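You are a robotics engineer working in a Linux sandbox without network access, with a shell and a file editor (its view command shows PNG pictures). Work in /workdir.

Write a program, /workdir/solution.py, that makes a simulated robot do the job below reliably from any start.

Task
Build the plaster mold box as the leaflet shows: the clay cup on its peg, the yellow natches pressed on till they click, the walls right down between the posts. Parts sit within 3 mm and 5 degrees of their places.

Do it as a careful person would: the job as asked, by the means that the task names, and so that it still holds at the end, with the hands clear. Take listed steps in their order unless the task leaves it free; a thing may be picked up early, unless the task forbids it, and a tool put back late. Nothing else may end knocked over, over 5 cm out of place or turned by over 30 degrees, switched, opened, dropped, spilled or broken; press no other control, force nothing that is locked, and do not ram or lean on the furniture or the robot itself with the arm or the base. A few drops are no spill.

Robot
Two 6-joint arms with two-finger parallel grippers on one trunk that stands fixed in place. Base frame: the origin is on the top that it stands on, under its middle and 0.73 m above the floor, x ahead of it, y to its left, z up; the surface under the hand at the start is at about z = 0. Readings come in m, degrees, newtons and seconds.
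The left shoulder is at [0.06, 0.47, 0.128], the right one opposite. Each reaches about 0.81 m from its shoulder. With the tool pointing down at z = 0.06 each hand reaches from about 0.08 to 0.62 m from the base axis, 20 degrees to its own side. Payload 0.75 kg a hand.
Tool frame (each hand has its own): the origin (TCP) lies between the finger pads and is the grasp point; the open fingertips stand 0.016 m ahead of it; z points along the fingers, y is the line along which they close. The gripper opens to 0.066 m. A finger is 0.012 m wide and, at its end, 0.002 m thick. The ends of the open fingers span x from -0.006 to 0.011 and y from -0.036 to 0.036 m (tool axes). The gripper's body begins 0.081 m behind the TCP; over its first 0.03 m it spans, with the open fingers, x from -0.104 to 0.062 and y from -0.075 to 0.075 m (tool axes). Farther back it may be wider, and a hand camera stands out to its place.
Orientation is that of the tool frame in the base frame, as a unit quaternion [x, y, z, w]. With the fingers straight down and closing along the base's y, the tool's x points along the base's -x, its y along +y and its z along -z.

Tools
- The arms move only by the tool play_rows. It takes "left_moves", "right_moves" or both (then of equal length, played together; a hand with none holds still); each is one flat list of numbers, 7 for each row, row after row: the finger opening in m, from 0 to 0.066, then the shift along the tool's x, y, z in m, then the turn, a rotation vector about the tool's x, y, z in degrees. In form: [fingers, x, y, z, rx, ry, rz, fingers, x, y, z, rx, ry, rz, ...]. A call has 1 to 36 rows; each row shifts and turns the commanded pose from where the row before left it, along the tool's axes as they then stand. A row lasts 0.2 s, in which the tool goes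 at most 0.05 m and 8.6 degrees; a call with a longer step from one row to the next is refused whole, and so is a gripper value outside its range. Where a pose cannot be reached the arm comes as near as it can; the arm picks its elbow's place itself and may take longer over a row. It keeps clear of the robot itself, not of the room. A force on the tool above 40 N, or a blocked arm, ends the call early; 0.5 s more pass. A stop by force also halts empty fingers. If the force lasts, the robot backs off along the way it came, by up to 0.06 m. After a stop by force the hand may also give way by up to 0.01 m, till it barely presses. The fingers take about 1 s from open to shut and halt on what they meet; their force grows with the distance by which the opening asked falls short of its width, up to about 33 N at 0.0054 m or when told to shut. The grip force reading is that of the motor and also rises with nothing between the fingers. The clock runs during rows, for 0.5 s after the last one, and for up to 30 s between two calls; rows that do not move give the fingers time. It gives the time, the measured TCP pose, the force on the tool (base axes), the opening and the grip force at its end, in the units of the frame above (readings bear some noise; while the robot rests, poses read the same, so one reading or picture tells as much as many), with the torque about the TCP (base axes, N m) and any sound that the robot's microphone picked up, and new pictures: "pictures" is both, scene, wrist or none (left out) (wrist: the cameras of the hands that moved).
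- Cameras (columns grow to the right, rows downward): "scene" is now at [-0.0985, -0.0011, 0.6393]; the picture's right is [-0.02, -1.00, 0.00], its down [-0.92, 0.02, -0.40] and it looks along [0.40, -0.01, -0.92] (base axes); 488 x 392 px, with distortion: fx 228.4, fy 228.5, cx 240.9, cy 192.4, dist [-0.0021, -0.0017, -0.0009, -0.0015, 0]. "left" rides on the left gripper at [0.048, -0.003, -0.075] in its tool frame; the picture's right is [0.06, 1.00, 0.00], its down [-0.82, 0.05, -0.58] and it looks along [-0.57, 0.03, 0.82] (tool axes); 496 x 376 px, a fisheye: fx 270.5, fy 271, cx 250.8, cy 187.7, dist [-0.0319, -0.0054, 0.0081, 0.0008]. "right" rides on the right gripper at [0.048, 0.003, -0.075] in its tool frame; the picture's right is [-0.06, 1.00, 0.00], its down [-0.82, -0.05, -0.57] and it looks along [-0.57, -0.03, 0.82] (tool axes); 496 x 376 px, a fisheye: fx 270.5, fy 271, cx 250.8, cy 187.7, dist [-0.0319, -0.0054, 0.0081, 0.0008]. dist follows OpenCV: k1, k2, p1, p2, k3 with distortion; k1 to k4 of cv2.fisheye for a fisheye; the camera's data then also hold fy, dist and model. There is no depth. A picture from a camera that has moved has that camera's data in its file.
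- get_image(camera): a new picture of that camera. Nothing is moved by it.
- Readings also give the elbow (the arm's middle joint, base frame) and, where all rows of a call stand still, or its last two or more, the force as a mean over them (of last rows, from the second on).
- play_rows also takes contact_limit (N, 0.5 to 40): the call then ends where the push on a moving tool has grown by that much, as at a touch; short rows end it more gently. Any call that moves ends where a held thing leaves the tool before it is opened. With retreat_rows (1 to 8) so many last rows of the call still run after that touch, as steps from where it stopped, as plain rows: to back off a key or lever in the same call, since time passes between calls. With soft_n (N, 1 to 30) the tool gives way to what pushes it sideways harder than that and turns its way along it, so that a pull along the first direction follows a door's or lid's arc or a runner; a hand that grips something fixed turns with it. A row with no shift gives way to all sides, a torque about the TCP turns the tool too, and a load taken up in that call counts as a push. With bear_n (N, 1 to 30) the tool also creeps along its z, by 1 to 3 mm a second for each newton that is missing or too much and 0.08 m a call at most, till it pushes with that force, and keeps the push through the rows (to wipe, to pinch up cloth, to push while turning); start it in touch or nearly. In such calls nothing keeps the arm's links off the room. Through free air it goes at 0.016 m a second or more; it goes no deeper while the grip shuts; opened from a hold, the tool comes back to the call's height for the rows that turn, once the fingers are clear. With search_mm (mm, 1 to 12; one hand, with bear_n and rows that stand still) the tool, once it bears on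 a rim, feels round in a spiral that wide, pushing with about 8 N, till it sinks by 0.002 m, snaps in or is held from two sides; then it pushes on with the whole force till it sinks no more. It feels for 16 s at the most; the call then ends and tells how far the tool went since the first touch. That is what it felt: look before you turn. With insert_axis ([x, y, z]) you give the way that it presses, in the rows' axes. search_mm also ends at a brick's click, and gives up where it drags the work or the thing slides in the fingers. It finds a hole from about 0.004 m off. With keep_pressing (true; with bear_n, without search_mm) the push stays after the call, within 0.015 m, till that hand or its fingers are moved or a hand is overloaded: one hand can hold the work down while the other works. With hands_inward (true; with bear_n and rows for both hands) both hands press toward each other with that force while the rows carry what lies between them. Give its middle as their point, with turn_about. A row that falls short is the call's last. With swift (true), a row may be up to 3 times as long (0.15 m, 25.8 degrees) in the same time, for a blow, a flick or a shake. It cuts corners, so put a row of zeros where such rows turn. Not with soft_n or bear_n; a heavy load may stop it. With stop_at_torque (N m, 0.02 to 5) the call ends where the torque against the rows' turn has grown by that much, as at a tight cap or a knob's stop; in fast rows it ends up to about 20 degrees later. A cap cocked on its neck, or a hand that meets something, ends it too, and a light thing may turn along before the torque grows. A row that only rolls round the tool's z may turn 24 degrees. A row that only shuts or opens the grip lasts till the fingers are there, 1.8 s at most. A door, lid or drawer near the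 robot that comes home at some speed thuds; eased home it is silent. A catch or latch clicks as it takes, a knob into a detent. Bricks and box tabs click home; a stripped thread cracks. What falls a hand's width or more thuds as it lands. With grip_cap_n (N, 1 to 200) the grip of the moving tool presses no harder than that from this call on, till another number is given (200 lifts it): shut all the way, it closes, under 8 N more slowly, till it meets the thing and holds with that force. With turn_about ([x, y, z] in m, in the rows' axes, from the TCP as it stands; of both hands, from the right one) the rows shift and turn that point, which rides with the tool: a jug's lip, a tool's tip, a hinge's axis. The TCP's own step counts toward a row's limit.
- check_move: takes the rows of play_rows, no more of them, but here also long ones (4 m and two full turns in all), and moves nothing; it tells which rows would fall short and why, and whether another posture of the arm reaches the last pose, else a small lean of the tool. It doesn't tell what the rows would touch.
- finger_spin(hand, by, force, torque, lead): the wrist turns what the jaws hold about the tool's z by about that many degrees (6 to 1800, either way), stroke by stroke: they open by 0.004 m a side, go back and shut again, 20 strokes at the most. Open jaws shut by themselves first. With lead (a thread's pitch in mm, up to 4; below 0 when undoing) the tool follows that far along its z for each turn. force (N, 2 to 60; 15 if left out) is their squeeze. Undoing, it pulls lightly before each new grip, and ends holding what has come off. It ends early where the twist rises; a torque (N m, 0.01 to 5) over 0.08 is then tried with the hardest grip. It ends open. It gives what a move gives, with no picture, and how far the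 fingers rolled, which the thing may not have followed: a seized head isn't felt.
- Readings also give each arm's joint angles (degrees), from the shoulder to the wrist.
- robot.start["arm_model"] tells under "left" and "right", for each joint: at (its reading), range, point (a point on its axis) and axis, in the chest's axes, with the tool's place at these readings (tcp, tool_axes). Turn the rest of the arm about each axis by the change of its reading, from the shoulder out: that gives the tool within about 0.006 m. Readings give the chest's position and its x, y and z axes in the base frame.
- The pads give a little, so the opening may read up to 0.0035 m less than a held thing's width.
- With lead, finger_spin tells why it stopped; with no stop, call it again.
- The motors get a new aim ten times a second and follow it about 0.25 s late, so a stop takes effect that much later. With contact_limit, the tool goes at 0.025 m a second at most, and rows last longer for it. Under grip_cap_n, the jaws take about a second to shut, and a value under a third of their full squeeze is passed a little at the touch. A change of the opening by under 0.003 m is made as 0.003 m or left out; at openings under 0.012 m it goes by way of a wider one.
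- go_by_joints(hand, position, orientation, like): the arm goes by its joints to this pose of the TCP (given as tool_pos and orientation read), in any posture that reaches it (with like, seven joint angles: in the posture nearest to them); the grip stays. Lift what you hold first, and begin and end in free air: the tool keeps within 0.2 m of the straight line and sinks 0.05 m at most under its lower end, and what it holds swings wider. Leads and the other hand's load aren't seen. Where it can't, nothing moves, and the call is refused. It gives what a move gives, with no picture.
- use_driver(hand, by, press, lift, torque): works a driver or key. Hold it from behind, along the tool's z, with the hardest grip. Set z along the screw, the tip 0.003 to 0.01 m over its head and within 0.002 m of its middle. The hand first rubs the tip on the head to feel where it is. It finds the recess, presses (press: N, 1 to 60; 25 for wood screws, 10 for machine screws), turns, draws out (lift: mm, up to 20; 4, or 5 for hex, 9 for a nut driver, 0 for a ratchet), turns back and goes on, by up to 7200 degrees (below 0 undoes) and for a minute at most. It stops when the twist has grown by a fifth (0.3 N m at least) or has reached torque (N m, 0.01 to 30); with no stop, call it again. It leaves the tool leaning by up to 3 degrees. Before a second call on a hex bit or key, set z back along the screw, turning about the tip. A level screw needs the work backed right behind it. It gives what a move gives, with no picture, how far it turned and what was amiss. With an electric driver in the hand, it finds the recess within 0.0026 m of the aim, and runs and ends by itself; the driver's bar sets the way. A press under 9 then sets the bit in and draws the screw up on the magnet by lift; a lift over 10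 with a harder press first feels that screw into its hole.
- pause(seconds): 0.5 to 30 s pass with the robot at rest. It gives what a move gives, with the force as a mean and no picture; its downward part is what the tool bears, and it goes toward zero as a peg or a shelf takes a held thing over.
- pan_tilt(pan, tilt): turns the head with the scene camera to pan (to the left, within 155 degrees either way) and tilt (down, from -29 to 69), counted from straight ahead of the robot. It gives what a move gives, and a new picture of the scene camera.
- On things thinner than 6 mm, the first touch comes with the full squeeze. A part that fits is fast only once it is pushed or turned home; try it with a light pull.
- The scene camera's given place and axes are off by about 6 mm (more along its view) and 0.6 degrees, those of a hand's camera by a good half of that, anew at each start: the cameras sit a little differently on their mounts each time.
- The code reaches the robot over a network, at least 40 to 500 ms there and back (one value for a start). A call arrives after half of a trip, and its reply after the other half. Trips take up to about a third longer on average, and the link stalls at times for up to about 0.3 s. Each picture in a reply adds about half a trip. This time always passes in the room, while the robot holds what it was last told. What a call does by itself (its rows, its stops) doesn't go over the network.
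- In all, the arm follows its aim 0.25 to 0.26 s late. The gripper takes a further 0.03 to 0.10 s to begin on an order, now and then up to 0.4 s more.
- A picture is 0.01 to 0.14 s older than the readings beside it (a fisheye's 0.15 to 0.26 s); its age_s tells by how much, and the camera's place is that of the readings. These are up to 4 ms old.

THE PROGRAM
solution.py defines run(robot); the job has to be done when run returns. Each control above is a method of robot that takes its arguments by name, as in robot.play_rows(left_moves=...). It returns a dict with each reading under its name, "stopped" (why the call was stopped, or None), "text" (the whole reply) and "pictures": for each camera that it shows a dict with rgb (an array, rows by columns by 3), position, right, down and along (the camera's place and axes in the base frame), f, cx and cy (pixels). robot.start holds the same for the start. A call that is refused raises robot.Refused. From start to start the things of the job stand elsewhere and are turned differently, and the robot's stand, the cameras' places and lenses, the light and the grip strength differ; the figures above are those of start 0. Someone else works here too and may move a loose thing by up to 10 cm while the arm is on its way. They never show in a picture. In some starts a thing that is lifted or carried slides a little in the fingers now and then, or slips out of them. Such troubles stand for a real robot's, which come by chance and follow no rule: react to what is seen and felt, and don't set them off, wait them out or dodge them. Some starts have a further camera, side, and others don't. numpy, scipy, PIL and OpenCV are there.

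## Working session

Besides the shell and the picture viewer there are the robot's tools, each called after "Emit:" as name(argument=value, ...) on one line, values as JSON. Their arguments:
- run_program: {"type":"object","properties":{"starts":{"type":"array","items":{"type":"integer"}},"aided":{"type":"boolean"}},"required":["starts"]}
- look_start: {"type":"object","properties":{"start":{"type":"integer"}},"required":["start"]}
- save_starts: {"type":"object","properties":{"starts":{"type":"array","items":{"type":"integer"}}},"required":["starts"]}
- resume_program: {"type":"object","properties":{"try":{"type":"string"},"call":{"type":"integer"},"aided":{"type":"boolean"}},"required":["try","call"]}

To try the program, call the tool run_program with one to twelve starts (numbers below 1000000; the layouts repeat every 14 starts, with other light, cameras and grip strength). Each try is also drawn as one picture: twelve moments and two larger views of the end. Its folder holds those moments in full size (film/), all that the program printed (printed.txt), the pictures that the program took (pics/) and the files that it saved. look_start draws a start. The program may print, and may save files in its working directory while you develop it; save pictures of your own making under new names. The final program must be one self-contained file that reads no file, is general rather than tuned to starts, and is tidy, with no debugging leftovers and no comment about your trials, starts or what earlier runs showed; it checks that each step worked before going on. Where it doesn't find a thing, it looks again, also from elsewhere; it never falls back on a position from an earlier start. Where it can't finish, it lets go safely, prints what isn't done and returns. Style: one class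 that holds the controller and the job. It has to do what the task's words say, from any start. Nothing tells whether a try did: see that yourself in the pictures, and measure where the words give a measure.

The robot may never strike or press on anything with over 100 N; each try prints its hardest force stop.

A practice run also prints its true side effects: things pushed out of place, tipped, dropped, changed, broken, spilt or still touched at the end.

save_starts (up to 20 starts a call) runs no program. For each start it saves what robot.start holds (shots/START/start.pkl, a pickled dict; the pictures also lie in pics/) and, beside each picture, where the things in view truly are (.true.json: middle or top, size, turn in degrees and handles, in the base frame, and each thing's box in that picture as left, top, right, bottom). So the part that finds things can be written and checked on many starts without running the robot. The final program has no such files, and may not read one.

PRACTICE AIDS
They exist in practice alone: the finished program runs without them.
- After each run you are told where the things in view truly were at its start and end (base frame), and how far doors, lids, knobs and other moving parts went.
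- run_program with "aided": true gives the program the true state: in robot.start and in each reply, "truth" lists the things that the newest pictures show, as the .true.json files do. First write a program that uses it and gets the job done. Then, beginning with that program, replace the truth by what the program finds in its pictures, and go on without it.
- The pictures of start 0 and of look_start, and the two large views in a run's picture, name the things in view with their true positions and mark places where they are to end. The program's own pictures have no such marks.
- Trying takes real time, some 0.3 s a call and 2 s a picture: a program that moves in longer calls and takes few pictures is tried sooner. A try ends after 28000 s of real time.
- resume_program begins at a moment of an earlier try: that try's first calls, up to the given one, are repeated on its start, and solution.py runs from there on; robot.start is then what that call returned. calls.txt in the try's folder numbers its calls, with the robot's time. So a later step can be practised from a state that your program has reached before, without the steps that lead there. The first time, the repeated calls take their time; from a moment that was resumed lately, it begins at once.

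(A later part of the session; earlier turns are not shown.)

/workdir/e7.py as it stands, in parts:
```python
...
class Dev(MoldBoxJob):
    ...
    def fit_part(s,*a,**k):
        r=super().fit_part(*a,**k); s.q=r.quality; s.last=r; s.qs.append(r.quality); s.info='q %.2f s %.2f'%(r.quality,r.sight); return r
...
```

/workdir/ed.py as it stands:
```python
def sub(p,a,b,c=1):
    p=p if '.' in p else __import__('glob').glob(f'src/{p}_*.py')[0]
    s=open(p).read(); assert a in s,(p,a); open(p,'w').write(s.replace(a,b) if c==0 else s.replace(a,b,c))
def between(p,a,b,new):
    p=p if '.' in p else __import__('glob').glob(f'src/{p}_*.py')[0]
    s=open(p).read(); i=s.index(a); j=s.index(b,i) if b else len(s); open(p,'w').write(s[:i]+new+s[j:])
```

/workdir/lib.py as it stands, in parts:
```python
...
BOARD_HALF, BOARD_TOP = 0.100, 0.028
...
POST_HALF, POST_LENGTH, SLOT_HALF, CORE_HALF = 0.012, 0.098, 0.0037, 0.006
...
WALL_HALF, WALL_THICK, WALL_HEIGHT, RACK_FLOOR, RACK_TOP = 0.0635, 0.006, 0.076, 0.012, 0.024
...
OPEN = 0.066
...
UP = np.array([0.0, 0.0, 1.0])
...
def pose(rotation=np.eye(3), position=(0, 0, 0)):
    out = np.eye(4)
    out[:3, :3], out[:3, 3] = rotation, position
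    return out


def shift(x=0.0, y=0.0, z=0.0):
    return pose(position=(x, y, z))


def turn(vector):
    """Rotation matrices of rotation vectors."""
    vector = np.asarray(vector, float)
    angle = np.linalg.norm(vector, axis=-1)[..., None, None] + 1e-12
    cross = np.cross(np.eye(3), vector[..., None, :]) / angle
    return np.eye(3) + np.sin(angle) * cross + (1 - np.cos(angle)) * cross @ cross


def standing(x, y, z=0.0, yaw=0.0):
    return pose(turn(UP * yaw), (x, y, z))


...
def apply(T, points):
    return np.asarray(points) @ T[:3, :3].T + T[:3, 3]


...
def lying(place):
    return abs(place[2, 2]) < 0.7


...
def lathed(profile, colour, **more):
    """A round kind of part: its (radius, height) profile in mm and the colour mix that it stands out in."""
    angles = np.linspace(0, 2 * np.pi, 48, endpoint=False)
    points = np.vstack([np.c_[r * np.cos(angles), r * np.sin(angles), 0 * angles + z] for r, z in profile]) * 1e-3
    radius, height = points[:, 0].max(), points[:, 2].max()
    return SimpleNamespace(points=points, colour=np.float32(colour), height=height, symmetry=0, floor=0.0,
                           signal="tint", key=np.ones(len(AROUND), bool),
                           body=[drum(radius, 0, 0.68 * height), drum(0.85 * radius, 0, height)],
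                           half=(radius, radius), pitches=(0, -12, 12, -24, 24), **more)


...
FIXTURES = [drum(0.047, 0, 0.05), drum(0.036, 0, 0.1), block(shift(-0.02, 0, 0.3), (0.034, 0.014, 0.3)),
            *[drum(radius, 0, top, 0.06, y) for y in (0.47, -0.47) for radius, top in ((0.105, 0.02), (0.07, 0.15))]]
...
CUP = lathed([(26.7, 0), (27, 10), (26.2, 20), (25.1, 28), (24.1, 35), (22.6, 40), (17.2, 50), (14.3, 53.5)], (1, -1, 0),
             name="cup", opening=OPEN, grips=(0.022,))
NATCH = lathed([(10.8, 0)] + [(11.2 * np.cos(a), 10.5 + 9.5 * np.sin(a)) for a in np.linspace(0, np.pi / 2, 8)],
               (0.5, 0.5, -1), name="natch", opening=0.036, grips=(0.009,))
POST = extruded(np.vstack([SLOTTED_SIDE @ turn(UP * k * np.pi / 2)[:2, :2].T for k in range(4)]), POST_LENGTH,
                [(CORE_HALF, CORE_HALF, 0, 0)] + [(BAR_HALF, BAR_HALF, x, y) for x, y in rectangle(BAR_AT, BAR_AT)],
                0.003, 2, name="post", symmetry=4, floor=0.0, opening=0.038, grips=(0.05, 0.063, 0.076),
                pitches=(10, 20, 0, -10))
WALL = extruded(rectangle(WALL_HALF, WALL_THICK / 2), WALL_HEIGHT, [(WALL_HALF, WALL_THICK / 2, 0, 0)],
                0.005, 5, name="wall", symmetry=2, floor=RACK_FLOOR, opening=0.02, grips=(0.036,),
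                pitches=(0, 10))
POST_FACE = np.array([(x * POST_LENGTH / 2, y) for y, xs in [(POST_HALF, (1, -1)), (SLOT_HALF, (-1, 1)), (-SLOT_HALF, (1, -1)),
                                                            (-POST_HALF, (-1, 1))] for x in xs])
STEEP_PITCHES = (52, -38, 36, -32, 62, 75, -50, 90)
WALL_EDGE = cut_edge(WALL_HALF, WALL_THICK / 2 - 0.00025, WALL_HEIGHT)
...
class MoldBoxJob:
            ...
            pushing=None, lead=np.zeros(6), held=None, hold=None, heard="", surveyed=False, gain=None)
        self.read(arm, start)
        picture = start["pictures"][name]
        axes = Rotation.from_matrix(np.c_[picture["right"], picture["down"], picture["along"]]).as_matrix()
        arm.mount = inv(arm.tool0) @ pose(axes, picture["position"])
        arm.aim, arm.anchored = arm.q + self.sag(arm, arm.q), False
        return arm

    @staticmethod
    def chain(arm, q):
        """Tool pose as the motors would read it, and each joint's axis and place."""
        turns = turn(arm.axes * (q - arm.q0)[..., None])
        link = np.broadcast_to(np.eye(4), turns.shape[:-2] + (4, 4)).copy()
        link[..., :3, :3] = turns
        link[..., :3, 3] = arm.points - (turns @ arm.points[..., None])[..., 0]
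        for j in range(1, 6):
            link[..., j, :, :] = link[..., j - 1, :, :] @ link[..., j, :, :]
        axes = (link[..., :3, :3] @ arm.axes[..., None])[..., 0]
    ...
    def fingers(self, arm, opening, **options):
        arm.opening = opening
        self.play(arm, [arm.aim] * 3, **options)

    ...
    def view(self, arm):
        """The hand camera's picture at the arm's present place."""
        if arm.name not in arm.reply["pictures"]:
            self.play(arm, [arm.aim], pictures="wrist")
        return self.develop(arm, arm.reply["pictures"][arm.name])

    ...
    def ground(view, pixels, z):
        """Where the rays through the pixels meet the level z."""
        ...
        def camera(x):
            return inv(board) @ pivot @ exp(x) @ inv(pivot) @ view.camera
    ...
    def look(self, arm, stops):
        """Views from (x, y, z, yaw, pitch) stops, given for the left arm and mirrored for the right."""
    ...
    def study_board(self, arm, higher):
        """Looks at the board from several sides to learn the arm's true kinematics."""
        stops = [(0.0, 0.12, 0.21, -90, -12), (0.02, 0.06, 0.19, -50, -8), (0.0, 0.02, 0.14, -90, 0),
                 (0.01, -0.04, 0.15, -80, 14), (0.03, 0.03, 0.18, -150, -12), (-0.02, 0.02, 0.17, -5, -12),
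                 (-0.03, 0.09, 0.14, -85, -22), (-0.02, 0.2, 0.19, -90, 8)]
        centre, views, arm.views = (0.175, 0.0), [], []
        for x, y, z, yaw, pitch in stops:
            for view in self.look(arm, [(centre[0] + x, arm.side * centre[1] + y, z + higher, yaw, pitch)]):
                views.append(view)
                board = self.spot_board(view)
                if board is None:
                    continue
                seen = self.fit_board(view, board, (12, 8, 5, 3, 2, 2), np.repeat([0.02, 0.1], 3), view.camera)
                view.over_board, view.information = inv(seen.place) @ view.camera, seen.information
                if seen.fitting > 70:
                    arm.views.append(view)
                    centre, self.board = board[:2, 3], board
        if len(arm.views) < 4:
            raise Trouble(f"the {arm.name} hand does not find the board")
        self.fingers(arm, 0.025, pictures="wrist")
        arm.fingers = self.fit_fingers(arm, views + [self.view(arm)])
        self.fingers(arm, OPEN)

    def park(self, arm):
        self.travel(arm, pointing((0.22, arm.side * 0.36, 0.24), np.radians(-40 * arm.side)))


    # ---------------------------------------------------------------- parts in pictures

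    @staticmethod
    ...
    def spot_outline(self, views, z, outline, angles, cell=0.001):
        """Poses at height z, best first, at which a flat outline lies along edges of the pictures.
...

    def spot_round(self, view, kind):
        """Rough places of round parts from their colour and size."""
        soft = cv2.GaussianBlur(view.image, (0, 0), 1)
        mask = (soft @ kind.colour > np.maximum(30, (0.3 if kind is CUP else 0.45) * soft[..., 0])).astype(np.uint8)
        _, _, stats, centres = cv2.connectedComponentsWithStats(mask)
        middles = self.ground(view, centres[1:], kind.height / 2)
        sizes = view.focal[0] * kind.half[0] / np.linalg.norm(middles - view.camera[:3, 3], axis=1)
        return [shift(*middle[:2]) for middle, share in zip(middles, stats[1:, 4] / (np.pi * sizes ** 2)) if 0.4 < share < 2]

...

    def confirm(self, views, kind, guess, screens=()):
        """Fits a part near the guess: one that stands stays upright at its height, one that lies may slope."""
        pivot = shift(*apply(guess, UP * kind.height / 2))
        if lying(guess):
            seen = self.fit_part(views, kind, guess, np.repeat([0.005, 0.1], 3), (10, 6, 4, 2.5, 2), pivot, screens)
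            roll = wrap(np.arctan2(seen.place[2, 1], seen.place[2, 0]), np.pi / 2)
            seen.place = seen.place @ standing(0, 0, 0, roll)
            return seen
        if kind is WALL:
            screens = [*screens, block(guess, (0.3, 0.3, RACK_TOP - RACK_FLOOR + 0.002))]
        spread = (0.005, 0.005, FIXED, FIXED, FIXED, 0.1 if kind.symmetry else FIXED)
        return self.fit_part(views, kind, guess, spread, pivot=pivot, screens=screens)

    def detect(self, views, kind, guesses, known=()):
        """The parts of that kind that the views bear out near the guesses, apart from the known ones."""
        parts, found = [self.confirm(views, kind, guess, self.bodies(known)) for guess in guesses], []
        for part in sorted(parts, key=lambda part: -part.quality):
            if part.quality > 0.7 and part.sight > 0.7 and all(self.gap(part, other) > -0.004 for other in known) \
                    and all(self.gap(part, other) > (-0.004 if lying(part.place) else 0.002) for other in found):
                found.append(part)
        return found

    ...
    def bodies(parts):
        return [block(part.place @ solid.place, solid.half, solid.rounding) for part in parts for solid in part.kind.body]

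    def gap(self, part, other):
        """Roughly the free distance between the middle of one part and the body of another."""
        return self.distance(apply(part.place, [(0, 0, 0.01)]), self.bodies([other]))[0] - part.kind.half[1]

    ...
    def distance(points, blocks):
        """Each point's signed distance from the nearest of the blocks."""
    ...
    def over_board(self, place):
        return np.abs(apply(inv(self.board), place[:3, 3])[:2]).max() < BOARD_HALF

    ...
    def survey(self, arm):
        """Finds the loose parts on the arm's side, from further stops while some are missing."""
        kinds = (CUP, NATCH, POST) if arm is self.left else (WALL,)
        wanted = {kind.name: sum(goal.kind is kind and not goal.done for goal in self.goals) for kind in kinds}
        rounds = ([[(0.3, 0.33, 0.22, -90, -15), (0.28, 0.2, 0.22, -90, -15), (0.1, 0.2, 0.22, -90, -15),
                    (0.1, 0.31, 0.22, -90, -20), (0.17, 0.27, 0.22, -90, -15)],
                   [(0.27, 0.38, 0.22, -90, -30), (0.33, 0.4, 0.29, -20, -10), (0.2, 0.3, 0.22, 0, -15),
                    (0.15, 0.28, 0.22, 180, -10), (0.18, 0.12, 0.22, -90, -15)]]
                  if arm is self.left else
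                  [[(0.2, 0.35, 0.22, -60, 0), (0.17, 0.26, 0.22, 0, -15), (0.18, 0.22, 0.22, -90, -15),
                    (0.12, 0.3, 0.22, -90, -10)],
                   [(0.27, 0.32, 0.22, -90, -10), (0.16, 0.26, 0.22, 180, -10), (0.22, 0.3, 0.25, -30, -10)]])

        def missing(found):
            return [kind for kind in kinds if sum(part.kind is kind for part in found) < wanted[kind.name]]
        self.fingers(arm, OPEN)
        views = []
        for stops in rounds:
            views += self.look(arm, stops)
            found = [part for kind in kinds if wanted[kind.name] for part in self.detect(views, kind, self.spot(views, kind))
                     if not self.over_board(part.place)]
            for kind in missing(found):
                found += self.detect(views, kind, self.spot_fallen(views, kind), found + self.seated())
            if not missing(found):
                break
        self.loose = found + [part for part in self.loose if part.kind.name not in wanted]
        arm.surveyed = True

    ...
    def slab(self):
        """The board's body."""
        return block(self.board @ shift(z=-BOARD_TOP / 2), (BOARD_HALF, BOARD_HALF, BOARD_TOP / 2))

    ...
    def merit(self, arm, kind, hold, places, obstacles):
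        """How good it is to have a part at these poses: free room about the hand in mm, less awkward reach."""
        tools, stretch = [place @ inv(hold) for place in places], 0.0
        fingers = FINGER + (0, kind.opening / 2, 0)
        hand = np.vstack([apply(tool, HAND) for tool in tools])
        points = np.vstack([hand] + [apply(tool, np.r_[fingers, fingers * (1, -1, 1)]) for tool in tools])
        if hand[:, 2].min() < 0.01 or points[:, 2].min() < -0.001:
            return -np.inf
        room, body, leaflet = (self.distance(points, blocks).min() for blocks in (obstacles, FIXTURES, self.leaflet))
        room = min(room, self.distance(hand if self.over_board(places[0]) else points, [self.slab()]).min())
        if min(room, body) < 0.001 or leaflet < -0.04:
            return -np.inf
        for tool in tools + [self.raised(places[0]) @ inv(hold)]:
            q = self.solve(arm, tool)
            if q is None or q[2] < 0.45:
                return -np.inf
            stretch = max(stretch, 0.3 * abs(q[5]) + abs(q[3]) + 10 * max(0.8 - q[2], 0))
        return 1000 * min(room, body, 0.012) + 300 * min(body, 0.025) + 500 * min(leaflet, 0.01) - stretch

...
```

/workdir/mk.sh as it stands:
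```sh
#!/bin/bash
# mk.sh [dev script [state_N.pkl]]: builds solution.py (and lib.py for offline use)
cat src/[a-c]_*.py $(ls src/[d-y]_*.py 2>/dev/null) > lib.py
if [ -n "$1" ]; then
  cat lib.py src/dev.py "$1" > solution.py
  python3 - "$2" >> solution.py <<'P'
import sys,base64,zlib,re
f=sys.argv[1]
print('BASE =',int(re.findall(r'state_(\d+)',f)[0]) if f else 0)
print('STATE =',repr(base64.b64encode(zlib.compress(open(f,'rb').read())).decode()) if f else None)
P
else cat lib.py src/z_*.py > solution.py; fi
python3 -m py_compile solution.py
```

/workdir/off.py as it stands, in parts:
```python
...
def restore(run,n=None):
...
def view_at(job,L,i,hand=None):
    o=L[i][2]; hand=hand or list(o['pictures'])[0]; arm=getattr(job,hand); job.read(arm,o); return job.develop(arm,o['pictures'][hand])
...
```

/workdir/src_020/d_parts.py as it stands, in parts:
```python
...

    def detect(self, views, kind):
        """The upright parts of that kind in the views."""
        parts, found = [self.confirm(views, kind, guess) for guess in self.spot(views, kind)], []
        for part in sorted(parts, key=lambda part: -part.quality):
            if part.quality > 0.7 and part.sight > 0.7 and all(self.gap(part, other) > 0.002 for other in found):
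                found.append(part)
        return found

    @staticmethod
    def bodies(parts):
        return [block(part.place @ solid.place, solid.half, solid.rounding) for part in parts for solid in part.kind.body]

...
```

```bash
cd /workdir && cat > /tmp/e.py <<'E'
from ed import *
sub('a','    return abs(place[2, 2]) < 0.7','    return place[2, 2] < 0.7')
sub('a','STEEP_PITCHES = (52, -38, 36, -32, 62, 75, -50, 90)','STEEP_PITCHES = (52, -38, 36, -32, 62, 75, -50, 90, 128, 142)')
between('d','    def spot_round(','    def confirm(','''    def spot_round(self, view, kind, floor):
        """Rough places of round parts from their colour and size."""
        soft = cv2.GaussianBlur(view.image, (0, 0), 1)
        mask = (soft @ kind.colour > np.maximum(30, (0.3 if kind is CUP else 0.45) * soft[..., 0])).astype(np.uint8)
        _, _, stats, centres = cv2.connectedComponentsWithStats(mask)
        middles = self.ground(view, centres[1:], floor + kind.height / 2)
        sizes = view.focal[0] * kind.half[0] / np.linalg.norm(middles - view.camera[:3, 3], axis=1)
        shares = stats[1:, 4] / (np.pi * sizes ** 2)
        return [shift(*middle[:2], floor) for middle, share in zip(middles, shares) if 0.4 < share < 2]

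    def spot_upright(self, views, kind, floor):
        """Rough poses at which a part of that kind may stand at that level."""
        if kind.signal == "tint":
            return [place for view in views for place in self.spot_round(view, kind, floor)]
        top = floor + kind.height
        if kind is WALL:
            found = self.spot_outline(views, top, kind.outline, np.radians(np.arange(0, 180, 1.5)), 0.0015)
        else:
            found = [place for view in views
                     for place in self.spot_outline([view], top, kind.outline, np.radians(np.arange(0, 90, 6)))[:8]]
        return [place @ shift(z=-kind.height) for place in found]

    def spot_fallen(self, views, kind, floor):
        """Rough poses at which a part of that kind may lie at that level."""
        if kind is POST:
            angles, thick = np.radians(np.arange(0, 180, 3)), 2 * POST_HALF
            return [self.laid(kind, place @ shift(z=-thick)) for view in views
                    for place in self.spot_outline([view], floor + thick, POST_FACE, angles, 0.0015)[:3]]
        spots = []
        for spot in self.spot_upright(views, kind, floor):
            if all(np.linalg.norm(spot - other) > 0.008 for other in spots):
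                spots.append(spot)
        return [self.laid(kind, spot @ standing(0, 0, 0, yaw), tilt) for spot in spots
                for yaw, tilt in np.radians(list(product(range(0, 360, 60), (90, 150))))]

    def spot(self, views, kind):
        """Rough poses of loose parts; after a mishap also of those that have fallen over or on to the board."""
        if kind is WALL:
            return [place for place in self.spot_upright(views, kind, RACK_FLOOR) if not self.over_board(place)]
        floors, ways = ((0, BOARD_TOP), (self.spot_upright, self.spot_fallen)) if self.retrying else ((0,), (self.spot_upright,))
        return [place for floor, way in product(floors, ways) for place in way(views, kind, floor)
                if self.over_board(place @ shift(z=kind.height / 2)) == (floor > 0)]

    @staticmethod
    def laid(kind, spot, tilt=np.pi / 2):
        """The pose of a part that lies along the x axis of a spot."""
        return spot @ pose(turn([0, tilt, 0]), kind.half[0] * UP) @ shift(z=-kind.height / 2)

''')
sub('d','''            seen = self.fit_part(views, kind, guess, np.repeat([0.005, 0.1], 3), (10, 6, 4, 2.5, 2), pivot, screens)
''','''            spread = np.repeat([0.005, 0.1 if kind is POST else 0.4], 3)
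            seen = self.fit_part(views, kind, guess, spread, (10, 6, 4, 2.5, 2), pivot, screens)
''')
between('d','    def detect(','    @staticmethod\n    def bodies(','''    def detect(self, views, kind):
        """The loose parts of that kind that the views bear out. One counts as fallen only if that fits clearly better."""
        seated, found = self.seated(), []
        parts = [self.confirm(views, kind, guess, self.bodies(seated)) for guess in self.spot(views, kind)]
        for part in sorted(parts, key=lambda part: 0.1 * lying(part.place) - part.quality):
            if part.quality > 0.7 and part.sight > 0.7 and all(self.gap(part, other) > -0.004 for other in seated) \\
                    and all(self.gap(part, other) > (-0.004 if lying(part.place) else 0.002) for other in found):
                found.append(part)
        return found

''')
between('e','''
        def missing(found):''','''        self.loose = found +''','''        self.fingers(arm, OPEN)
        views = []
        for stops in rounds:
            views += self.look(arm, stops)
            found = [part for kind in kinds if wanted[kind.name] for part in self.detect(views, kind)]
            if all(sum(part.kind is kind for part in found) >= wanted[kind.name] for kind in kinds):
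                break
''')
sub('e','''        if hand[:, 2].min() < 0.01 or points[:, 2].min() < -0.001:
            return -np.inf
        room, body, leaflet = (self.distance(points, blocks).min() for blocks in (obstacles, FIXTURES, self.leaflet))
        room = min(room, self.distance(hand if self.over_board(places[0]) else points, [self.slab()]).min())
        if min(room, body) < 0.001 or leaflet < -0.04:
            return -np.inf
''','''        if hand[:, 2].min() < 0.01 or points[:, 2].min() < -0.001:
            return -np.inf
        room, body, leaflet, board = (self.distance(points, blocks).min()
                                      for blocks in (obstacles, FIXTURES, self.leaflet, [self.slab()]))
        room = min(room, self.distance(hand, [self.slab()]).min() if self.over_board(places[0]) else board)
        if min(room, body) < 0.001 or board < -0.001 or leaflet < -0.04:
            return -np.inf
''')
sub('a','symmetry=0, floor=0.0,','symmetry=0,')
sub('a','symmetry=4, floor=0.0,','symmetry=4,')
sub('a','symmetry=2, floor=RACK_FLOOR,','symmetry=2,')
E
PYTHONPATH=. python3 /tmp/e.py; grep -n "\.floor" src/*; ./mk.sh e7.py; cat > t54.py <<'E'
from off import *
import time,glob
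runs=sys.argv[1:]
for run in runs:
    N=[int(l.split()[0]) for l in open(f'runs/{run}/dev.txt') if 'SURVEY left' in l]
    for n in N[1:8]:
        job,L=restore(run,n); job.retrying=True
        I=[]; i=n
        while 'left' in L[i][2].get('pictures',{}) and len(I)<10: I.append(i); i-=1
        V=[view_at(job,L,i) for i in I]; t0=time.time()
        K=[k for k in (CUP,NATCH,POST) if any(g.kind is k and not g.done for g in job.goals)]
        F=[p for k in K for p in job.detect(V,k)]
        print(run,n,len(V),'%.0fs'%(time.time()-t0),'want',sum(not g.done and g.kind is not WALL for g in job.goals),'got',len(F),[(p.kind.name,(apply(p.place,UP*p.kind.height/2)*1e3).round(),round(np.degrees(np.arccos(p.place[2,2]))),round(p.quality,2)) for p in F if lying(p.place) or job.over_board(p.place) or p.quality<0.8])
E
python3 t54.py 027_start55 027_start58 > /tmp/a.txt & python3 t54.py 027_start41 027_start54 020_start34; wait; cat /tmp/a.txt
```

```text
027_start41 52 5 9s want 8 got 8 []
027_start41 97 5 8s want 7 got 7 []
027_start41 135 5 8s want 6 got 6 []
027_start41 155 5 8s want 6 got 6 []
027_start41 201 5 8s want 5 got 5 []
027_start41 243 5 7s want 4 got 4 []
027_start41 290 5 6s want 3 got 3 []
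027_start54 51 5 8s want 8 got 8 []
027_start54 93 5 8s want 7 got 7 []
027_start54 133 5 8s want 6 got 6 []
027_start54 179 5 8s want 5 got 5 []
027_start54 230 5 6s want 4 got 4 []
027_start54 273 5 6s want 3 got 3 []
020_start34 188 2 2s want 2 got 1 [('post', array([214., 189.,  13.]), 91, np.float64(0.99))]
020_start34 221 2 2s want 1 got 1 [('post', array([214., 189.,  12.]), 91, np.float64(1.0))]
020_start34 233 2 2s want 1 got 1 [('post', array([214., 190.,  11.]), 91, np.float64(0.99))]
020_start34 245 2 2s want 1 got 1 [('post', array([214., 189.,  12.]), 91, np.float64(1.0))]
020_start34 257 2 2s want 1 got 1 [('post', array([214., 189.,  12.]), 90, np.float64(1.0))]
020_start34 269 2 2s want 1 got 1 [('post', array([214., 189.,  12.]), 90, np.float64(1.0))]
027_start55 53 5 8s want 8 got 8 []
027_start55 101 5 8s want 7 got 7 []
027_start55 147 5 8s want 6 got 6 []
027_start55 185 5 8s want 5 got 5 [('natch', array([ 84., 278.,   8.]), 153, np.float64(0.92))]
027_start55 230 2 3s want 5 got 4 [('natch', array([159.,  20.,  40.]), 84, np.float64(0.84))]
027_start55 245 2 3s want 5 got 4 [('natch', array([160.,  14.,  36.]), 103, np.float64(0.97))]
027_start55 260 2 3s want 5 got 4 [('natch', array([157.,  14.,  38.]), 0, np.float64(0.88))]
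027_start58 51 5 9s want 8 got 8 []
027_start58 91 5 8s want 7 got 7 []
027_start58 137 5 8s want 6 got 6 []
027_start58 176 5 8s want 5 got 5 [('natch', array([-20., 348.,   9.]), 158, np.float64(1.0))]
027_start58 189 5 8s want 5 got 5 [('natch', array([-19., 348.,   9.]), 156, np.float64(1.0))]
027_start58 202 5 8s want 5 got 5 [('natch', array([-20., 348.,   9.]), 157, np.float64(1.0))]
027_start58 215 5 8s want 5 got 5 [('natch', array([-20., 348.,   9.]), 167, np.float64(0.94))]
```

```bash
cd /workdir && ls && wc -l src/*.py && cat mk.sh && cat src/a_head.py
```

```text
__pycache__
cache.py
e1.py
e2.py
e3.py
e4.py
e5.py
e6.py
e7.py
e8.py
ed.py
fits.pkl
he.pkl
hs.py
kin0.py
lib.py
lib019.py
mk.sh
mont.py
off.py
pics
plot.py
rep.sh
runs
shots
solution.py
src
src_016
src_019
src_020
start0
t1.py
t10.py
t10b.py
t11.py
t12.py
t13.py
t14.py
t15.py
t16.py
t17.py
t18.py
t19.py
t2.py
t20.py
t21.py
t22.py
t23.py
t24.py
t25.py
t26.py
t27.py
t28.py
t29.py
t3.py
t30.py
t31.py
t32.py
t33.py
t34.py
t35.py
t36.py
t37.py
t38.py
t39.py
t4.py
t40.py
t41.py
t42.py
t43.py
t44.py
t45.py
t46.py
t47.py
t48.py
t49.py
t5.py
t50.py
t51.py
t52.py
t53.py
t54.py
t6.py
t7.py
t8.py
t9.py
v
vis0.py
xlib.py
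  222 src/a_head.py
  229 src/b_kin.py
  234 src/c_see.py
  198 src/d_parts.py
   41 src/dev.py
  194 src/e_plan.py
  416 src/f_job.py
    4 src/z_run.py
 1538 total
#!/bin/bash
# mk.sh [dev script [state_N.pkl]]: builds solution.py (and lib.py for offline use)
cat src/[a-c]_*.py $(ls src/[d-y]_*.py 2>/dev/null) > lib.py
if [ -n "$1" ]; then
  cat lib.py src/dev.py "$1" > solution.py
  python3 - "$2" >> solution.py <<'P'
import sys,base64,zlib,re
f=sys.argv[1]
print('BASE =',int(re.findall(r'state_(\d+)',f)[0]) if f else 0)
print('STATE =',repr(base64.b64encode(zlib.compress(open(f,'rb').read())).decode()) if f else None)
P
else cat lib.py src/z_*.py > solution.py; fi
python3 -m py_compile solution.py
"""Builds the plaster mold box: clay cup, three natches, four corner posts, four walls."""
from itertools import product
from types import SimpleNamespace

import cv2
import numpy as np
from scipy.optimize import least_squares
from scipy.spatial.transform import Rotation

# Sizes of the kit, in metres.
BOARD_HALF, BOARD_TOP = 0.100, 0.028
SOCKET_AT, SOCKET_HALF, SOCKET_DEPTH = 0.070, 0.0124, 0.018
POST_HALF, POST_LENGTH, SLOT_HALF, CORE_HALF = 0.012, 0.098, 0.0037, 0.006
PEG_HEIGHT, STUD_HEIGHT = 0.012, 0.004
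WALL_HALF, WALL_THICK, WALL_HEIGHT, RACK_FLOOR, RACK_TOP = 0.0635, 0.006, 0.076, 0.012, 0.024

# The robot.
JOINTS = [0, 1, 3, 4, 5, 6]
STIFFNESS = np.array([43.0, 265.0, 227.0, 10.4, 37.0, 10.4])
OPEN = 0.066
PAD, TIP = np.array([0.004, 0.0, 0.012]), np.array([0.0025, 0.0, 0.016])
CARRY = 0.125
FIXED = 1e-5  # The spread of something that a fit is not to change.
UP = np.array([0.0, 0.0, 1.0])
AROUND = np.array([(np.cos(a), np.sin(a)) for a in np.linspace(0, 2 * np.pi, 60, endpoint=False)])
# Straight silhouette edges of a finger: (x, distance outward from the pad, z) at both ends.
FINGER_EDGES = np.array([[[8.76, 3.14, 13.26], [14.75, 15.66, -15.9]],
                         [[-3.62, 0.62, 9.29], [-17.16, 4.49, -29.76]]]) * 1e-3
# Spread of an arm's unknowns: base pose, joint offsets, camera mount, sag under gravity.
CALIBRATION_SPREAD = np.r_[[0.001] * 3, 0.004, 0.004, 0.02, 0.015, 0.015, 0.06, 0.03, 0.06,
                           [0.005] * 3, [0.005] * 3, 0.001, 0.002, 0.015, 0.015]


class Trouble(Exception):
    """A step did not work out."""


def pose(rotation=np.eye(3), position=(0, 0, 0)):
    out = np.eye(4)
    out[:3, :3], out[:3, 3] = rotation, position
    return out


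def shift(x=0.0, y=0.0, z=0.0):
    return pose(position=(x, y, z))


def turn(vector):
    """Rotation matrices of rotation vectors."""
    vector = np.asarray(vector, float)
    angle = np.linalg.norm(vector, axis=-1)[..., None, None] + 1e-12
    cross = np.cross(np.eye(3), vector[..., None, :]) / angle
    return np.eye(3) + np.sin(angle) * cross + (1 - np.cos(angle)) * cross @ cross


def standing(x, y, z=0.0, yaw=0.0):
    return pose(turn(UP * yaw), (x, y, z))


def pointing(position, yaw, pitch=0.0):
    """A tool pose: fingers down, camera facing `yaw`, fingers swung forward by `pitch`."""
    return pose(turn(UP * yaw) @ turn([0, np.pi - pitch, 0]), position)


def exp(x):
    return pose(turn(x[3:6]), x[:3])


def log(T):
    return np.concatenate([T[..., :3, 3], Rotation.from_matrix(T[..., :3, :3]).as_rotvec()], -1)


def inv(T):
    return np.linalg.inv(T)


def apply(T, points):
    return np.asarray(points) @ T[:3, :3].T + T[:3, 3]


def unit(v):
    return v / (np.linalg.norm(v, axis=-1, keepdims=True) + 1e-12)


def yaw_of(T):
    return np.arctan2(T[1, 0], T[0, 0])


def lying(place):
    return place[2, 2] < 0.7


def wrap(angle, period=2 * np.pi):
    return (angle + period / 2) % period - period / 2


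def sample(image, pixels, outside=0.0):
    grid = pixels.reshape(-1, pixels.shape[-2], 2).astype(np.float32)
    values = cv2.remap(image, grid[..., 0], grid[..., 1], cv2.INTER_LINEAR, borderValue=outside)
    return values.reshape(pixels.shape[:-1] + image.shape[2:])


def strokes(segments, spacing, margin, least=2):
    """Points along line segments, with the direction of the segment at each."""
    points, tangents = [], []
    for a, b in np.asarray(segments, float):
        length = np.linalg.norm(b - a)
        along = np.linspace(margin, length - margin, max(least, round(length / spacing)))
        points.append(a + along[:, None] * (b - a) / length)
        tangents.append(np.tile((b - a) / length, (len(along), 1)))
    return np.vstack(points), np.vstack(tangents)


def ring(corners, z):
    """The sides of a level polygon as segments."""
    points = np.c_[corners, np.full(len(corners), z)]
    return np.stack([points, np.roll(points, -1, 0)], 1)


def rectangle(half_x, half_y, x=0.0, y=0.0):
    return np.array([(1, 1), (-1, 1), (-1, -1), (1, -1)]) * (half_x, half_y) + (x, y)


def block(place, half, rounding=0.0):
    return SimpleNamespace(place=place, half=np.array(half), rounding=rounding)


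def cloud(low, high, spacing):
    """A grid of points that fills a box given in mm."""
    axes = [np.linspace(a, b, int(np.ceil((b - a) / spacing)) + 1) for a, b in zip(low, high)]
    return np.stack(np.meshgrid(*axes), -1).reshape(-1, 3) * 1e-3


def drum(radius, low, high, x=0.0, y=0.0):
    return block(shift(x, y, (low + high) / 2), (radius, radius, (high - low) / 2), radius)


def lathed(profile, colour, **more):
    """A round kind of part: its (radius, height) profile in mm and the colour mix that it stands out in."""
    angles = np.linspace(0, 2 * np.pi, 48, endpoint=False)
    points = np.vstack([np.c_[r * np.cos(angles), r * np.sin(angles), 0 * angles + z] for r, z in profile]) * 1e-3
    radius, height = points[:, 0].max(), points[:, 2].max()
    return SimpleNamespace(points=points, colour=np.float32(colour), height=height, symmetry=0,
                           signal="tint", key=np.ones(len(AROUND), bool),
                           body=[drum(radius, 0, 0.68 * height), drum(0.85 * radius, 0, height)],
                           half=(radius, radius), pitches=(0, -12, 12, -24, 24), **more)


def outlined(points, tangents, solids, **more):
    """A model of straight edges, which its solids may hide."""
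    return SimpleNamespace(points=points, tangents=tangents, solids=solids, signal="layers", height=points[:, 2].max(), **more)


def extruded(outline, height, bars, spacing, least, **more):
    """A kind of part with straight edges, made of upright bars (half x, half y, x, y)."""
    low, high = ring(outline, 0), ring(outline, height)
    outer = np.abs(outline).max(1) > CORE_HALF
    points, tangents = map(np.vstack, zip(strokes(np.r_[low, high], spacing, 0.0015, least),
                                          strokes(np.stack([low[outer, 0], high[outer, 0]], 1), 0.008, 0.004)))
    solids = [block(shift(x, y, height / 2), (a, b, height / 2)) for a, b, x, y in bars]
    return outlined(points, tangents, solids, outline=outline, half=outline.max(0),
                    body=[block(shift(z=height / 2), (*outline.max(0), height / 2))], **more)


def cut_edge(half, thick, height):
    """The four narrow faces of a plate. A point is on their outline when its face is turned to the eye and the next is not."""
    corners = np.array([(half, 0, height), (-half, 0, height), (-half, 0, 0), (half, 0, 0)])
    normals, across, rows = np.array([(0, 0, 1), (-1, 0, 0), (0, 0, -1), (1, 0, 0)]), np.array([0, thick, 0]), []
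    for k in range(4):
        a, b = corners[k - 1], corners[k]
        face = [a + across, b + across, b - across, a - across]
        for side, beyond in enumerate([np.zeros(3), normals[k], np.zeros(3), normals[k - 2]]):
            points, tangents = strokes([(face[side], face[(side + 1) % 4])], 0.009, 0.0012, 8)
            rows += [np.r_[point, tangents[0], normals[k - 1], beyond] for point in points]
    points, tangents, facing, beyond = np.hsplit(np.array(rows), 4)
    return SimpleNamespace(points=points, tangents=tangents, facing=facing, beyond=beyond, signal="tan",
                           key=(tangents[:, 0] == 0), height=height)


# The hand in its tool frame: slide, camera, bracket and wrist; and one finger, counted outward from its pad.
HAND = np.vstack([cloud((-18, -75, -92), (18, 75, -70), 12), cloud((20, -12, -88), (62, 12, -70), 12),
                  cloud((-110, -25, -132), (-36, 25, -90), 15), cloud((-35, -35, -215), (35, 35, -92), 24)])
FINGER = np.vstack([cloud((-2 - 23 * k, 0, z), (10 + 18 * k, 2 + 26 * k, z), 12)
                    for z in range(17, -70, -7) for k in [min((17 - z) / 56, 1)]])
KNUCKLE = cloud((-20, 12, -70), (22, 82, -38), 10)
# The robot's own mast and arm bases.
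FIXTURES = [drum(0.047, 0, 0.05), drum(0.036, 0, 0.1), block(shift(-0.02, 0, 0.3), (0.034, 0.014, 0.3)),
            *[drum(radius, 0, top, 0.06, y) for y in (0.47, -0.47) for radius, top in ((0.105, 0.02), (0.07, 0.15))]]

# The parts, with their origins in the middle of the foot. `grips` are the heights at which the pads may take one,
# and `pitches` are the leans of the hand in degrees.
SLOTTED_SIDE = np.array([(POST_HALF, -SLOT_HALF), (CORE_HALF, -SLOT_HALF), (CORE_HALF, SLOT_HALF),
                         (POST_HALF, SLOT_HALF), (POST_HALF, POST_HALF)])
BAR_HALF, BAR_AT = (POST_HALF - SLOT_HALF) / 2, (POST_HALF + SLOT_HALF) / 2
CUP = lathed([(26.7, 0), (27, 10), (26.2, 20), (25.1, 28), (24.1, 35), (22.6, 40), (17.2, 50), (14.3, 53.5)], (1, -1, 0),
             name="cup", opening=OPEN, grips=(0.022,))
NATCH = lathed([(10.8, 0)] + [(11.2 * np.cos(a), 10.5 + 9.5 * np.sin(a)) for a in np.linspace(0, np.pi / 2, 8)],
               (0.5, 0.5, -1), name="natch", opening=0.036, grips=(0.009,))
POST = extruded(np.vstack([SLOTTED_SIDE @ turn(UP * k * np.pi / 2)[:2, :2].T for k in range(4)]), POST_LENGTH,
                [(CORE_HALF, CORE_HALF, 0, 0)] + [(BAR_HALF, BAR_HALF, x, y) for x, y in rectangle(BAR_AT, BAR_AT)],
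                0.003, 2, name="post", symmetry=4, opening=0.038, grips=(0.05, 0.063, 0.076),
                pitches=(10, 20, 0, -10))
WALL = extruded(rectangle(WALL_HALF, WALL_THICK / 2), WALL_HEIGHT, [(WALL_HALF, WALL_THICK / 2, 0, 0)],
                0.005, 5, name="wall", symmetry=2, opening=0.02, grips=(0.036,),
                pitches=(0, 10))
POST_FACE = np.array([(x * POST_LENGTH / 2, y) for y, xs in [(POST_HALF, (1, -1)), (SLOT_HALF, (-1, 1)), (-SLOT_HALF, (1, -1)),
                                                            (-POST_HALF, (-1, 1))] for x in xs])
STEEP_PITCHES = (52, -38, 36, -32, 62, 75, -50, 90, 128, 142)
WALL_EDGE = cut_edge(WALL_HALF, WALL_THICK / 2 - 0.00025, WALL_HEIGHT)
POST_TOPS = outlined(*strokes(np.vstack([ring(POST.outline + at, POST_LENGTH - SOCKET_DEPTH)
                                         for at in rectangle(SOCKET_AT, SOCKET_AT)]), 0.003, 0.0015), [])


class MoldBoxJob:
    """Controller and job. All positions are in the base frame, as the hand cameras see them."""

    def __init__(self, robot):
        self.robot = robot
        self.left, self.right = self.make_arm("left", 1), self.make_arm("right", -1)
        self.board, self.leaflet = None, []
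        self.loose, self.goals, self.retrying = [], [], False
```

```bash
cd /workdir && cat src/d_parts.py
```

```text
    # ---------------------------------------------------------------- parts in pictures

    @staticmethod
    def hidden(points, eye, blocks):
        """Which points lie behind one of the blocks as seen from the eye."""
        behind = np.zeros(len(points), bool)
        for solid in blocks:
            start, end, half = apply(inv(solid.place), points), apply(inv(solid.place), eye), solid.half - 2e-4
            times = (np.array([-half, half])[:, None] - start) / (end - start + 1e-12)
            behind |= np.maximum(times.min(0).max(1), 0) < np.minimum(times.max(0).min(1), 1)
        return behind

    @staticmethod
    def key(kind, place):
        """Which points of a model tell most; of straight edges, those on the face that is up."""
        if kind.signal != "layers":
            return kind.key
        axis = np.abs(place[2, :3]).argmax()
        heights = kind.points[:, axis] * place[2, axis]
        return heights > heights.max() - 1e-6

    def contour(self, view, kind, place, screens=()):
        """The points of a part whose edges should show in the view: with pixels, normals and whether they are key."""
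        eye, key = apply(inv(place), view.camera[:3, 3]), self.key(kind, place)
        if kind.signal == "tint":
            pixels = self.project(view, apply(place, kind.points))
            outermost = (pixels @ AROUND.T).argmax(0)
            points, pixels, normals = kind.points[outermost], pixels[outermost], AROUND
        else:
            if kind.signal == "tan":
                rays = eye - kind.points
                shown = ((rays * kind.facing).sum(1) > 0) & ((rays * kind.beyond).sum(1) <= 0)
            else:
                shown = ~self.hidden(kind.points, eye, kind.solids)
            points, key = kind.points[shown], key[shown]
            pixels, normals = self.normals(view, points, kind.tangents[shown], inv(place) @ view.camera)
        shown = self.in_sight(view, pixels, normals) & ~self.hidden(apply(place, points), view.camera[:3, 3], screens)
        return points[shown], pixels[shown], normals[shown], key[shown]

    def fit_part(self, views, kind, guess, spread, reaches=(6, 4, 2.5, 2), pivot=None, screens=()):
        """Fits a part's edges in the views, moving it within the spread about the pivot frame.

        The result tells its place, the share of its key outline that is in sight and the share of that which fits
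        (quality), and the mean of that share and the one of its other edges (match)."""
        pivot = guess if pivot is None else pivot
        x, rest, rounded = np.zeros(6), inv(pivot) @ guess, kind.signal == "tint"
        nearest = min(np.linalg.norm(view.camera[:3, 3] - apply(guess, UP * kind.height / 2)) for view in views)
        tolerance = max(1.1, 0.17 / nearest) if rounded else 1.1
        for reach in reaches:
            marks, keys = [], []
            for view in views:
                points, pixels, normals, key = self.contour(view, kind, pivot @ exp(x) @ rest, screens)
                if len(points) > 5:
                    found, height, _ = self.edges(getattr(view, kind.signal), pixels, normals, reach)
                    marks.append((view, points, found + 0.5 * rounded * normals, normals, height > 10))
                    keys.append(key)
            if not marks:
                return SimpleNamespace(kind=kind, place=guess, quality=0.0, match=0.0, sight=0.0)

            def misfit(x):
                place = pivot @ exp(x) @ rest
                return np.concatenate([np.where(strong, ((self.project(view, apply(place, points)) - found) * normals).sum(1), 9)
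                                       for view, points, found, normals, strong in marks])
            x = self.robust_fit(misfit, x, np.asarray(spread), max(reach / 4, tolerance / 2.2))[0]
        fits, key = np.abs(misfit(x)) < tolerance, np.concatenate(keys)
        return SimpleNamespace(kind=kind, place=pivot @ exp(x) @ rest, sight=key.sum() / self.key(kind, guess).sum(),
                               quality=min(fits[key].sum() / max(key.sum(), 1), fits.mean() + 0.15),
                               match=np.mean([fits[group].mean() for group in (key, ~key) if group.any()]))

    @staticmethod
    def grain(image):
        """The direction of the edges in an image, as the cosine and sine of the doubled angle."""
        down, right = (cv2.Sobel(image, cv2.CV_32F, *order, scale=1 / 8).reshape(image.shape) for order in ((0, 1), (1, 0)))
        parts = [(right ** 2 - down ** 2).sum(2), 2 * (right * down).sum(2), (right ** 2 + down ** 2).sum(2)]
        parts = [cv2.GaussianBlur(part, (0, 0), 0.7) for part in parts]
        return cv2.GaussianBlur(np.dstack(parts[:2]) / (parts[2][..., None] + 30), (0, 0), 0.7)

    def spot_outline(self, views, z, outline, angles, cell=0.001):
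        """Poses at height z, best first, at which a flat outline lies along edges of the pictures.

        Of several views only what is tan in all of them counts, which leaves what truly lies at that height."""
        middle = np.mean([self.ground(view, (view.centre[0], 130), z) for view in views], 0)
        x, y = np.meshgrid(*[centre + np.arange(-0.22, 0.22, cell) for centre in middle[:2]])
        pixels = [self.project(view, np.stack([x, y, 0 * x + z], -1)) for view in views]
        free = [sample(view.free, at) > 0.99 for view, at in zip(views, pixels)]
        if len(views) == 1:
            plan = sample(views[0].image, pixels[0])
        else:
            tints = [np.where(shown, sample(view.tint, at), np.nan) for view, at, shown in zip(views, pixels, free)]
            plan = np.maximum(np.nan_to_num(np.fmin.reduce(tints)), 0)[..., None] / 2
        grain = self.grain(plan) * np.any(free, 0)[..., None]
        points, tangents = strokes(ring(outline, 0), cell, cell)
        size = int(np.linalg.norm(outline, axis=1).max() / cell) + 2
        scores = []
        for angle in angles:
            at = np.round(points @ turn(UP * angle).T / cell).astype(int) + size
            doubled = 2 * (np.arctan2(tangents[:, 1], tangents[:, 0]) + angle)
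            template = np.zeros((2 * size + 1, 2 * size + 1, 2), np.float32)
            np.add.at(template, (at[:, 1], at[:, 0]), -np.c_[np.cos(doubled), np.sin(doubled)] / len(at))
            scores.append(cv2.matchTemplate(grain, template, cv2.TM_CCORR))
        best, which = np.max(scores, 0), np.argmax(scores, 0)
        rows, columns = np.nonzero((best == cv2.dilate(best, np.ones((9, 9), np.uint8))) & (best > 0.25))
        order = np.argsort(-best[rows, columns])[:14]
        return [standing(x[r + size, c + size], y[r + size, c + size], z, angles[which[r, c]])
                for r, c in zip(rows[order], columns[order])]

    def spot_round(self, view, kind, floor):
        """Rough places of round parts from their colour and size."""
        soft = cv2.GaussianBlur(view.image, (0, 0), 1)
        mask = (soft @ kind.colour > np.maximum(30, (0.3 if kind is CUP else 0.45) * soft[..., 0])).astype(np.uint8)
        _, _, stats, centres = cv2.connectedComponentsWithStats(mask)
        middles = self.ground(view, centres[1:], floor + kind.height / 2)
        sizes = view.focal[0] * kind.half[0] / np.linalg.norm(middles - view.camera[:3, 3], axis=1)
        shares = stats[1:, 4] / (np.pi * sizes ** 2)
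        return [shift(*middle[:2], floor) for middle, share in zip(middles, shares) if 0.4 < share < 2]

    def spot_upright(self, views, kind, floor):
        """Rough poses at which a part of that kind may stand at that level."""
        if kind.signal == "tint":
            return [place for view in views for place in self.spot_round(view, kind, floor)]
        top = floor + kind.height
        if kind is WALL:
            found = self.spot_outline(views, top, kind.outline, np.radians(np.arange(0, 180, 1.5)), 0.0015)
        else:
            found = [place for view in views
                     for place in self.spot_outline([view], top, kind.outline, np.radians(np.arange(0, 90, 6)))[:8]]
        return [place @ shift(z=-kind.height) for place in found]

    def spot_fallen(self, views, kind, floor):
        """Rough poses at which a part of that kind may lie at that level."""
        if kind is POST:
            angles, thick = np.radians(np.arange(0, 180, 3)), 2 * POST_HALF
            return [self.laid(kind, place @ shift(z=-thick)) for view in views
                    for place in self.spot_outline([view], floor + thick, POST_FACE, angles, 0.0015)[:3]]
        spots = []
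        for spot in self.spot_upright(views, kind, floor):
            if all(np.linalg.norm(spot - other) > 0.008 for other in spots):
                spots.append(spot)
        return [self.laid(kind, spot @ standing(0, 0, 0, yaw), tilt) for spot in spots
                for yaw, tilt in np.radians(list(product(range(0, 360, 60), (90, 150))))]

    def spot(self, views, kind):
        """Rough poses of loose parts; after a mishap also of those that have fallen over or on to the board."""
        if kind is WALL:
            return [place for place in self.spot_upright(views, kind, RACK_FLOOR) if not self.over_board(place)]
        floors, ways = ((0, BOARD_TOP), (self.spot_upright, self.spot_fallen)) if self.retrying else ((0,), (self.spot_upright,))
        return [place for floor, way in product(floors, ways) for place in way(views, kind, floor)
                if self.over_board(place @ shift(z=kind.height / 2)) == (floor > 0)]

    @staticmethod
    def laid(kind, spot, tilt=np.pi / 2):
        """The pose of a part that lies along the x axis of a spot."""
        return spot @ pose(turn([0, tilt, 0]), kind.half[0] * UP) @ shift(z=-kind.height / 2)

    def confirm(self, views, kind, guess, screens=()):
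        """Fits a part near the guess: one that stands stays upright at its height, one that lies may slope."""
        pivot = shift(*apply(guess, UP * kind.height / 2))
        if lying(guess):
            spread = np.repeat([0.005, 0.1 if kind is POST else 0.4], 3)
            seen = self.fit_part(views, kind, guess, spread, (10, 6, 4, 2.5, 2), pivot, screens)
            roll = wrap(np.arctan2(seen.place[2, 1], seen.place[2, 0]), np.pi / 2)
            seen.place = seen.place @ standing(0, 0, 0, roll)
            return seen
        if kind is WALL:
            screens = [*screens, block(guess, (0.3, 0.3, RACK_TOP - RACK_FLOOR + 0.002))]
        spread = (0.005, 0.005, FIXED, FIXED, FIXED, 0.1 if kind.symmetry else FIXED)
        return self.fit_part(views, kind, guess, spread, pivot=pivot, screens=screens)

    def detect(self, views, kind):
        """The loose parts of that kind that the views bear out. One counts as fallen only if that fits clearly better."""
        seated, found = self.seated(), []
        parts = [self.confirm(views, kind, guess, self.bodies(seated)) for guess in self.spot(views, kind)]
        for part in sorted(parts, key=lambda part: 0.1 * lying(part.place) - part.quality):
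            if part.quality > 0.7 and part.sight > 0.7 and all(self.gap(part, other) > -0.004 for other in seated) \
                    and all(self.gap(part, other) > (-0.004 if lying(part.place) else 0.002) for other in found):
                found.append(part)
        return found

    @staticmethod
    def bodies(parts):
        return [block(part.place @ solid.place, solid.half, solid.rounding) for part in parts for solid in part.kind.body]

    def gap(self, part, other):
        """Roughly the free distance between the middle of one part and the body of another."""
        return self.distance(apply(part.place, [(0, 0, 0.01)]), self.bodies([other]))[0] - part.kind.half[1]

    @staticmethod
    def distance(points, blocks):
        """Each point's signed distance from the nearest of the blocks."""
        nearest = np.full(len(points), np.inf)
        for solid in blocks:
            beyond = np.abs(apply(inv(solid.place), points)) - solid.half
            corner = beyond[:, :2] + solid.rounding
            aside = np.linalg.norm(np.maximum(corner, 0), axis=1) + np.minimum(corner.max(1), 0) - solid.rounding
            both = np.c_[aside, beyond[:, 2]]
            nearest = np.minimum(nearest, np.linalg.norm(np.maximum(both, 0), axis=1) + np.minimum(both.max(1), 0))
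        return nearest
```

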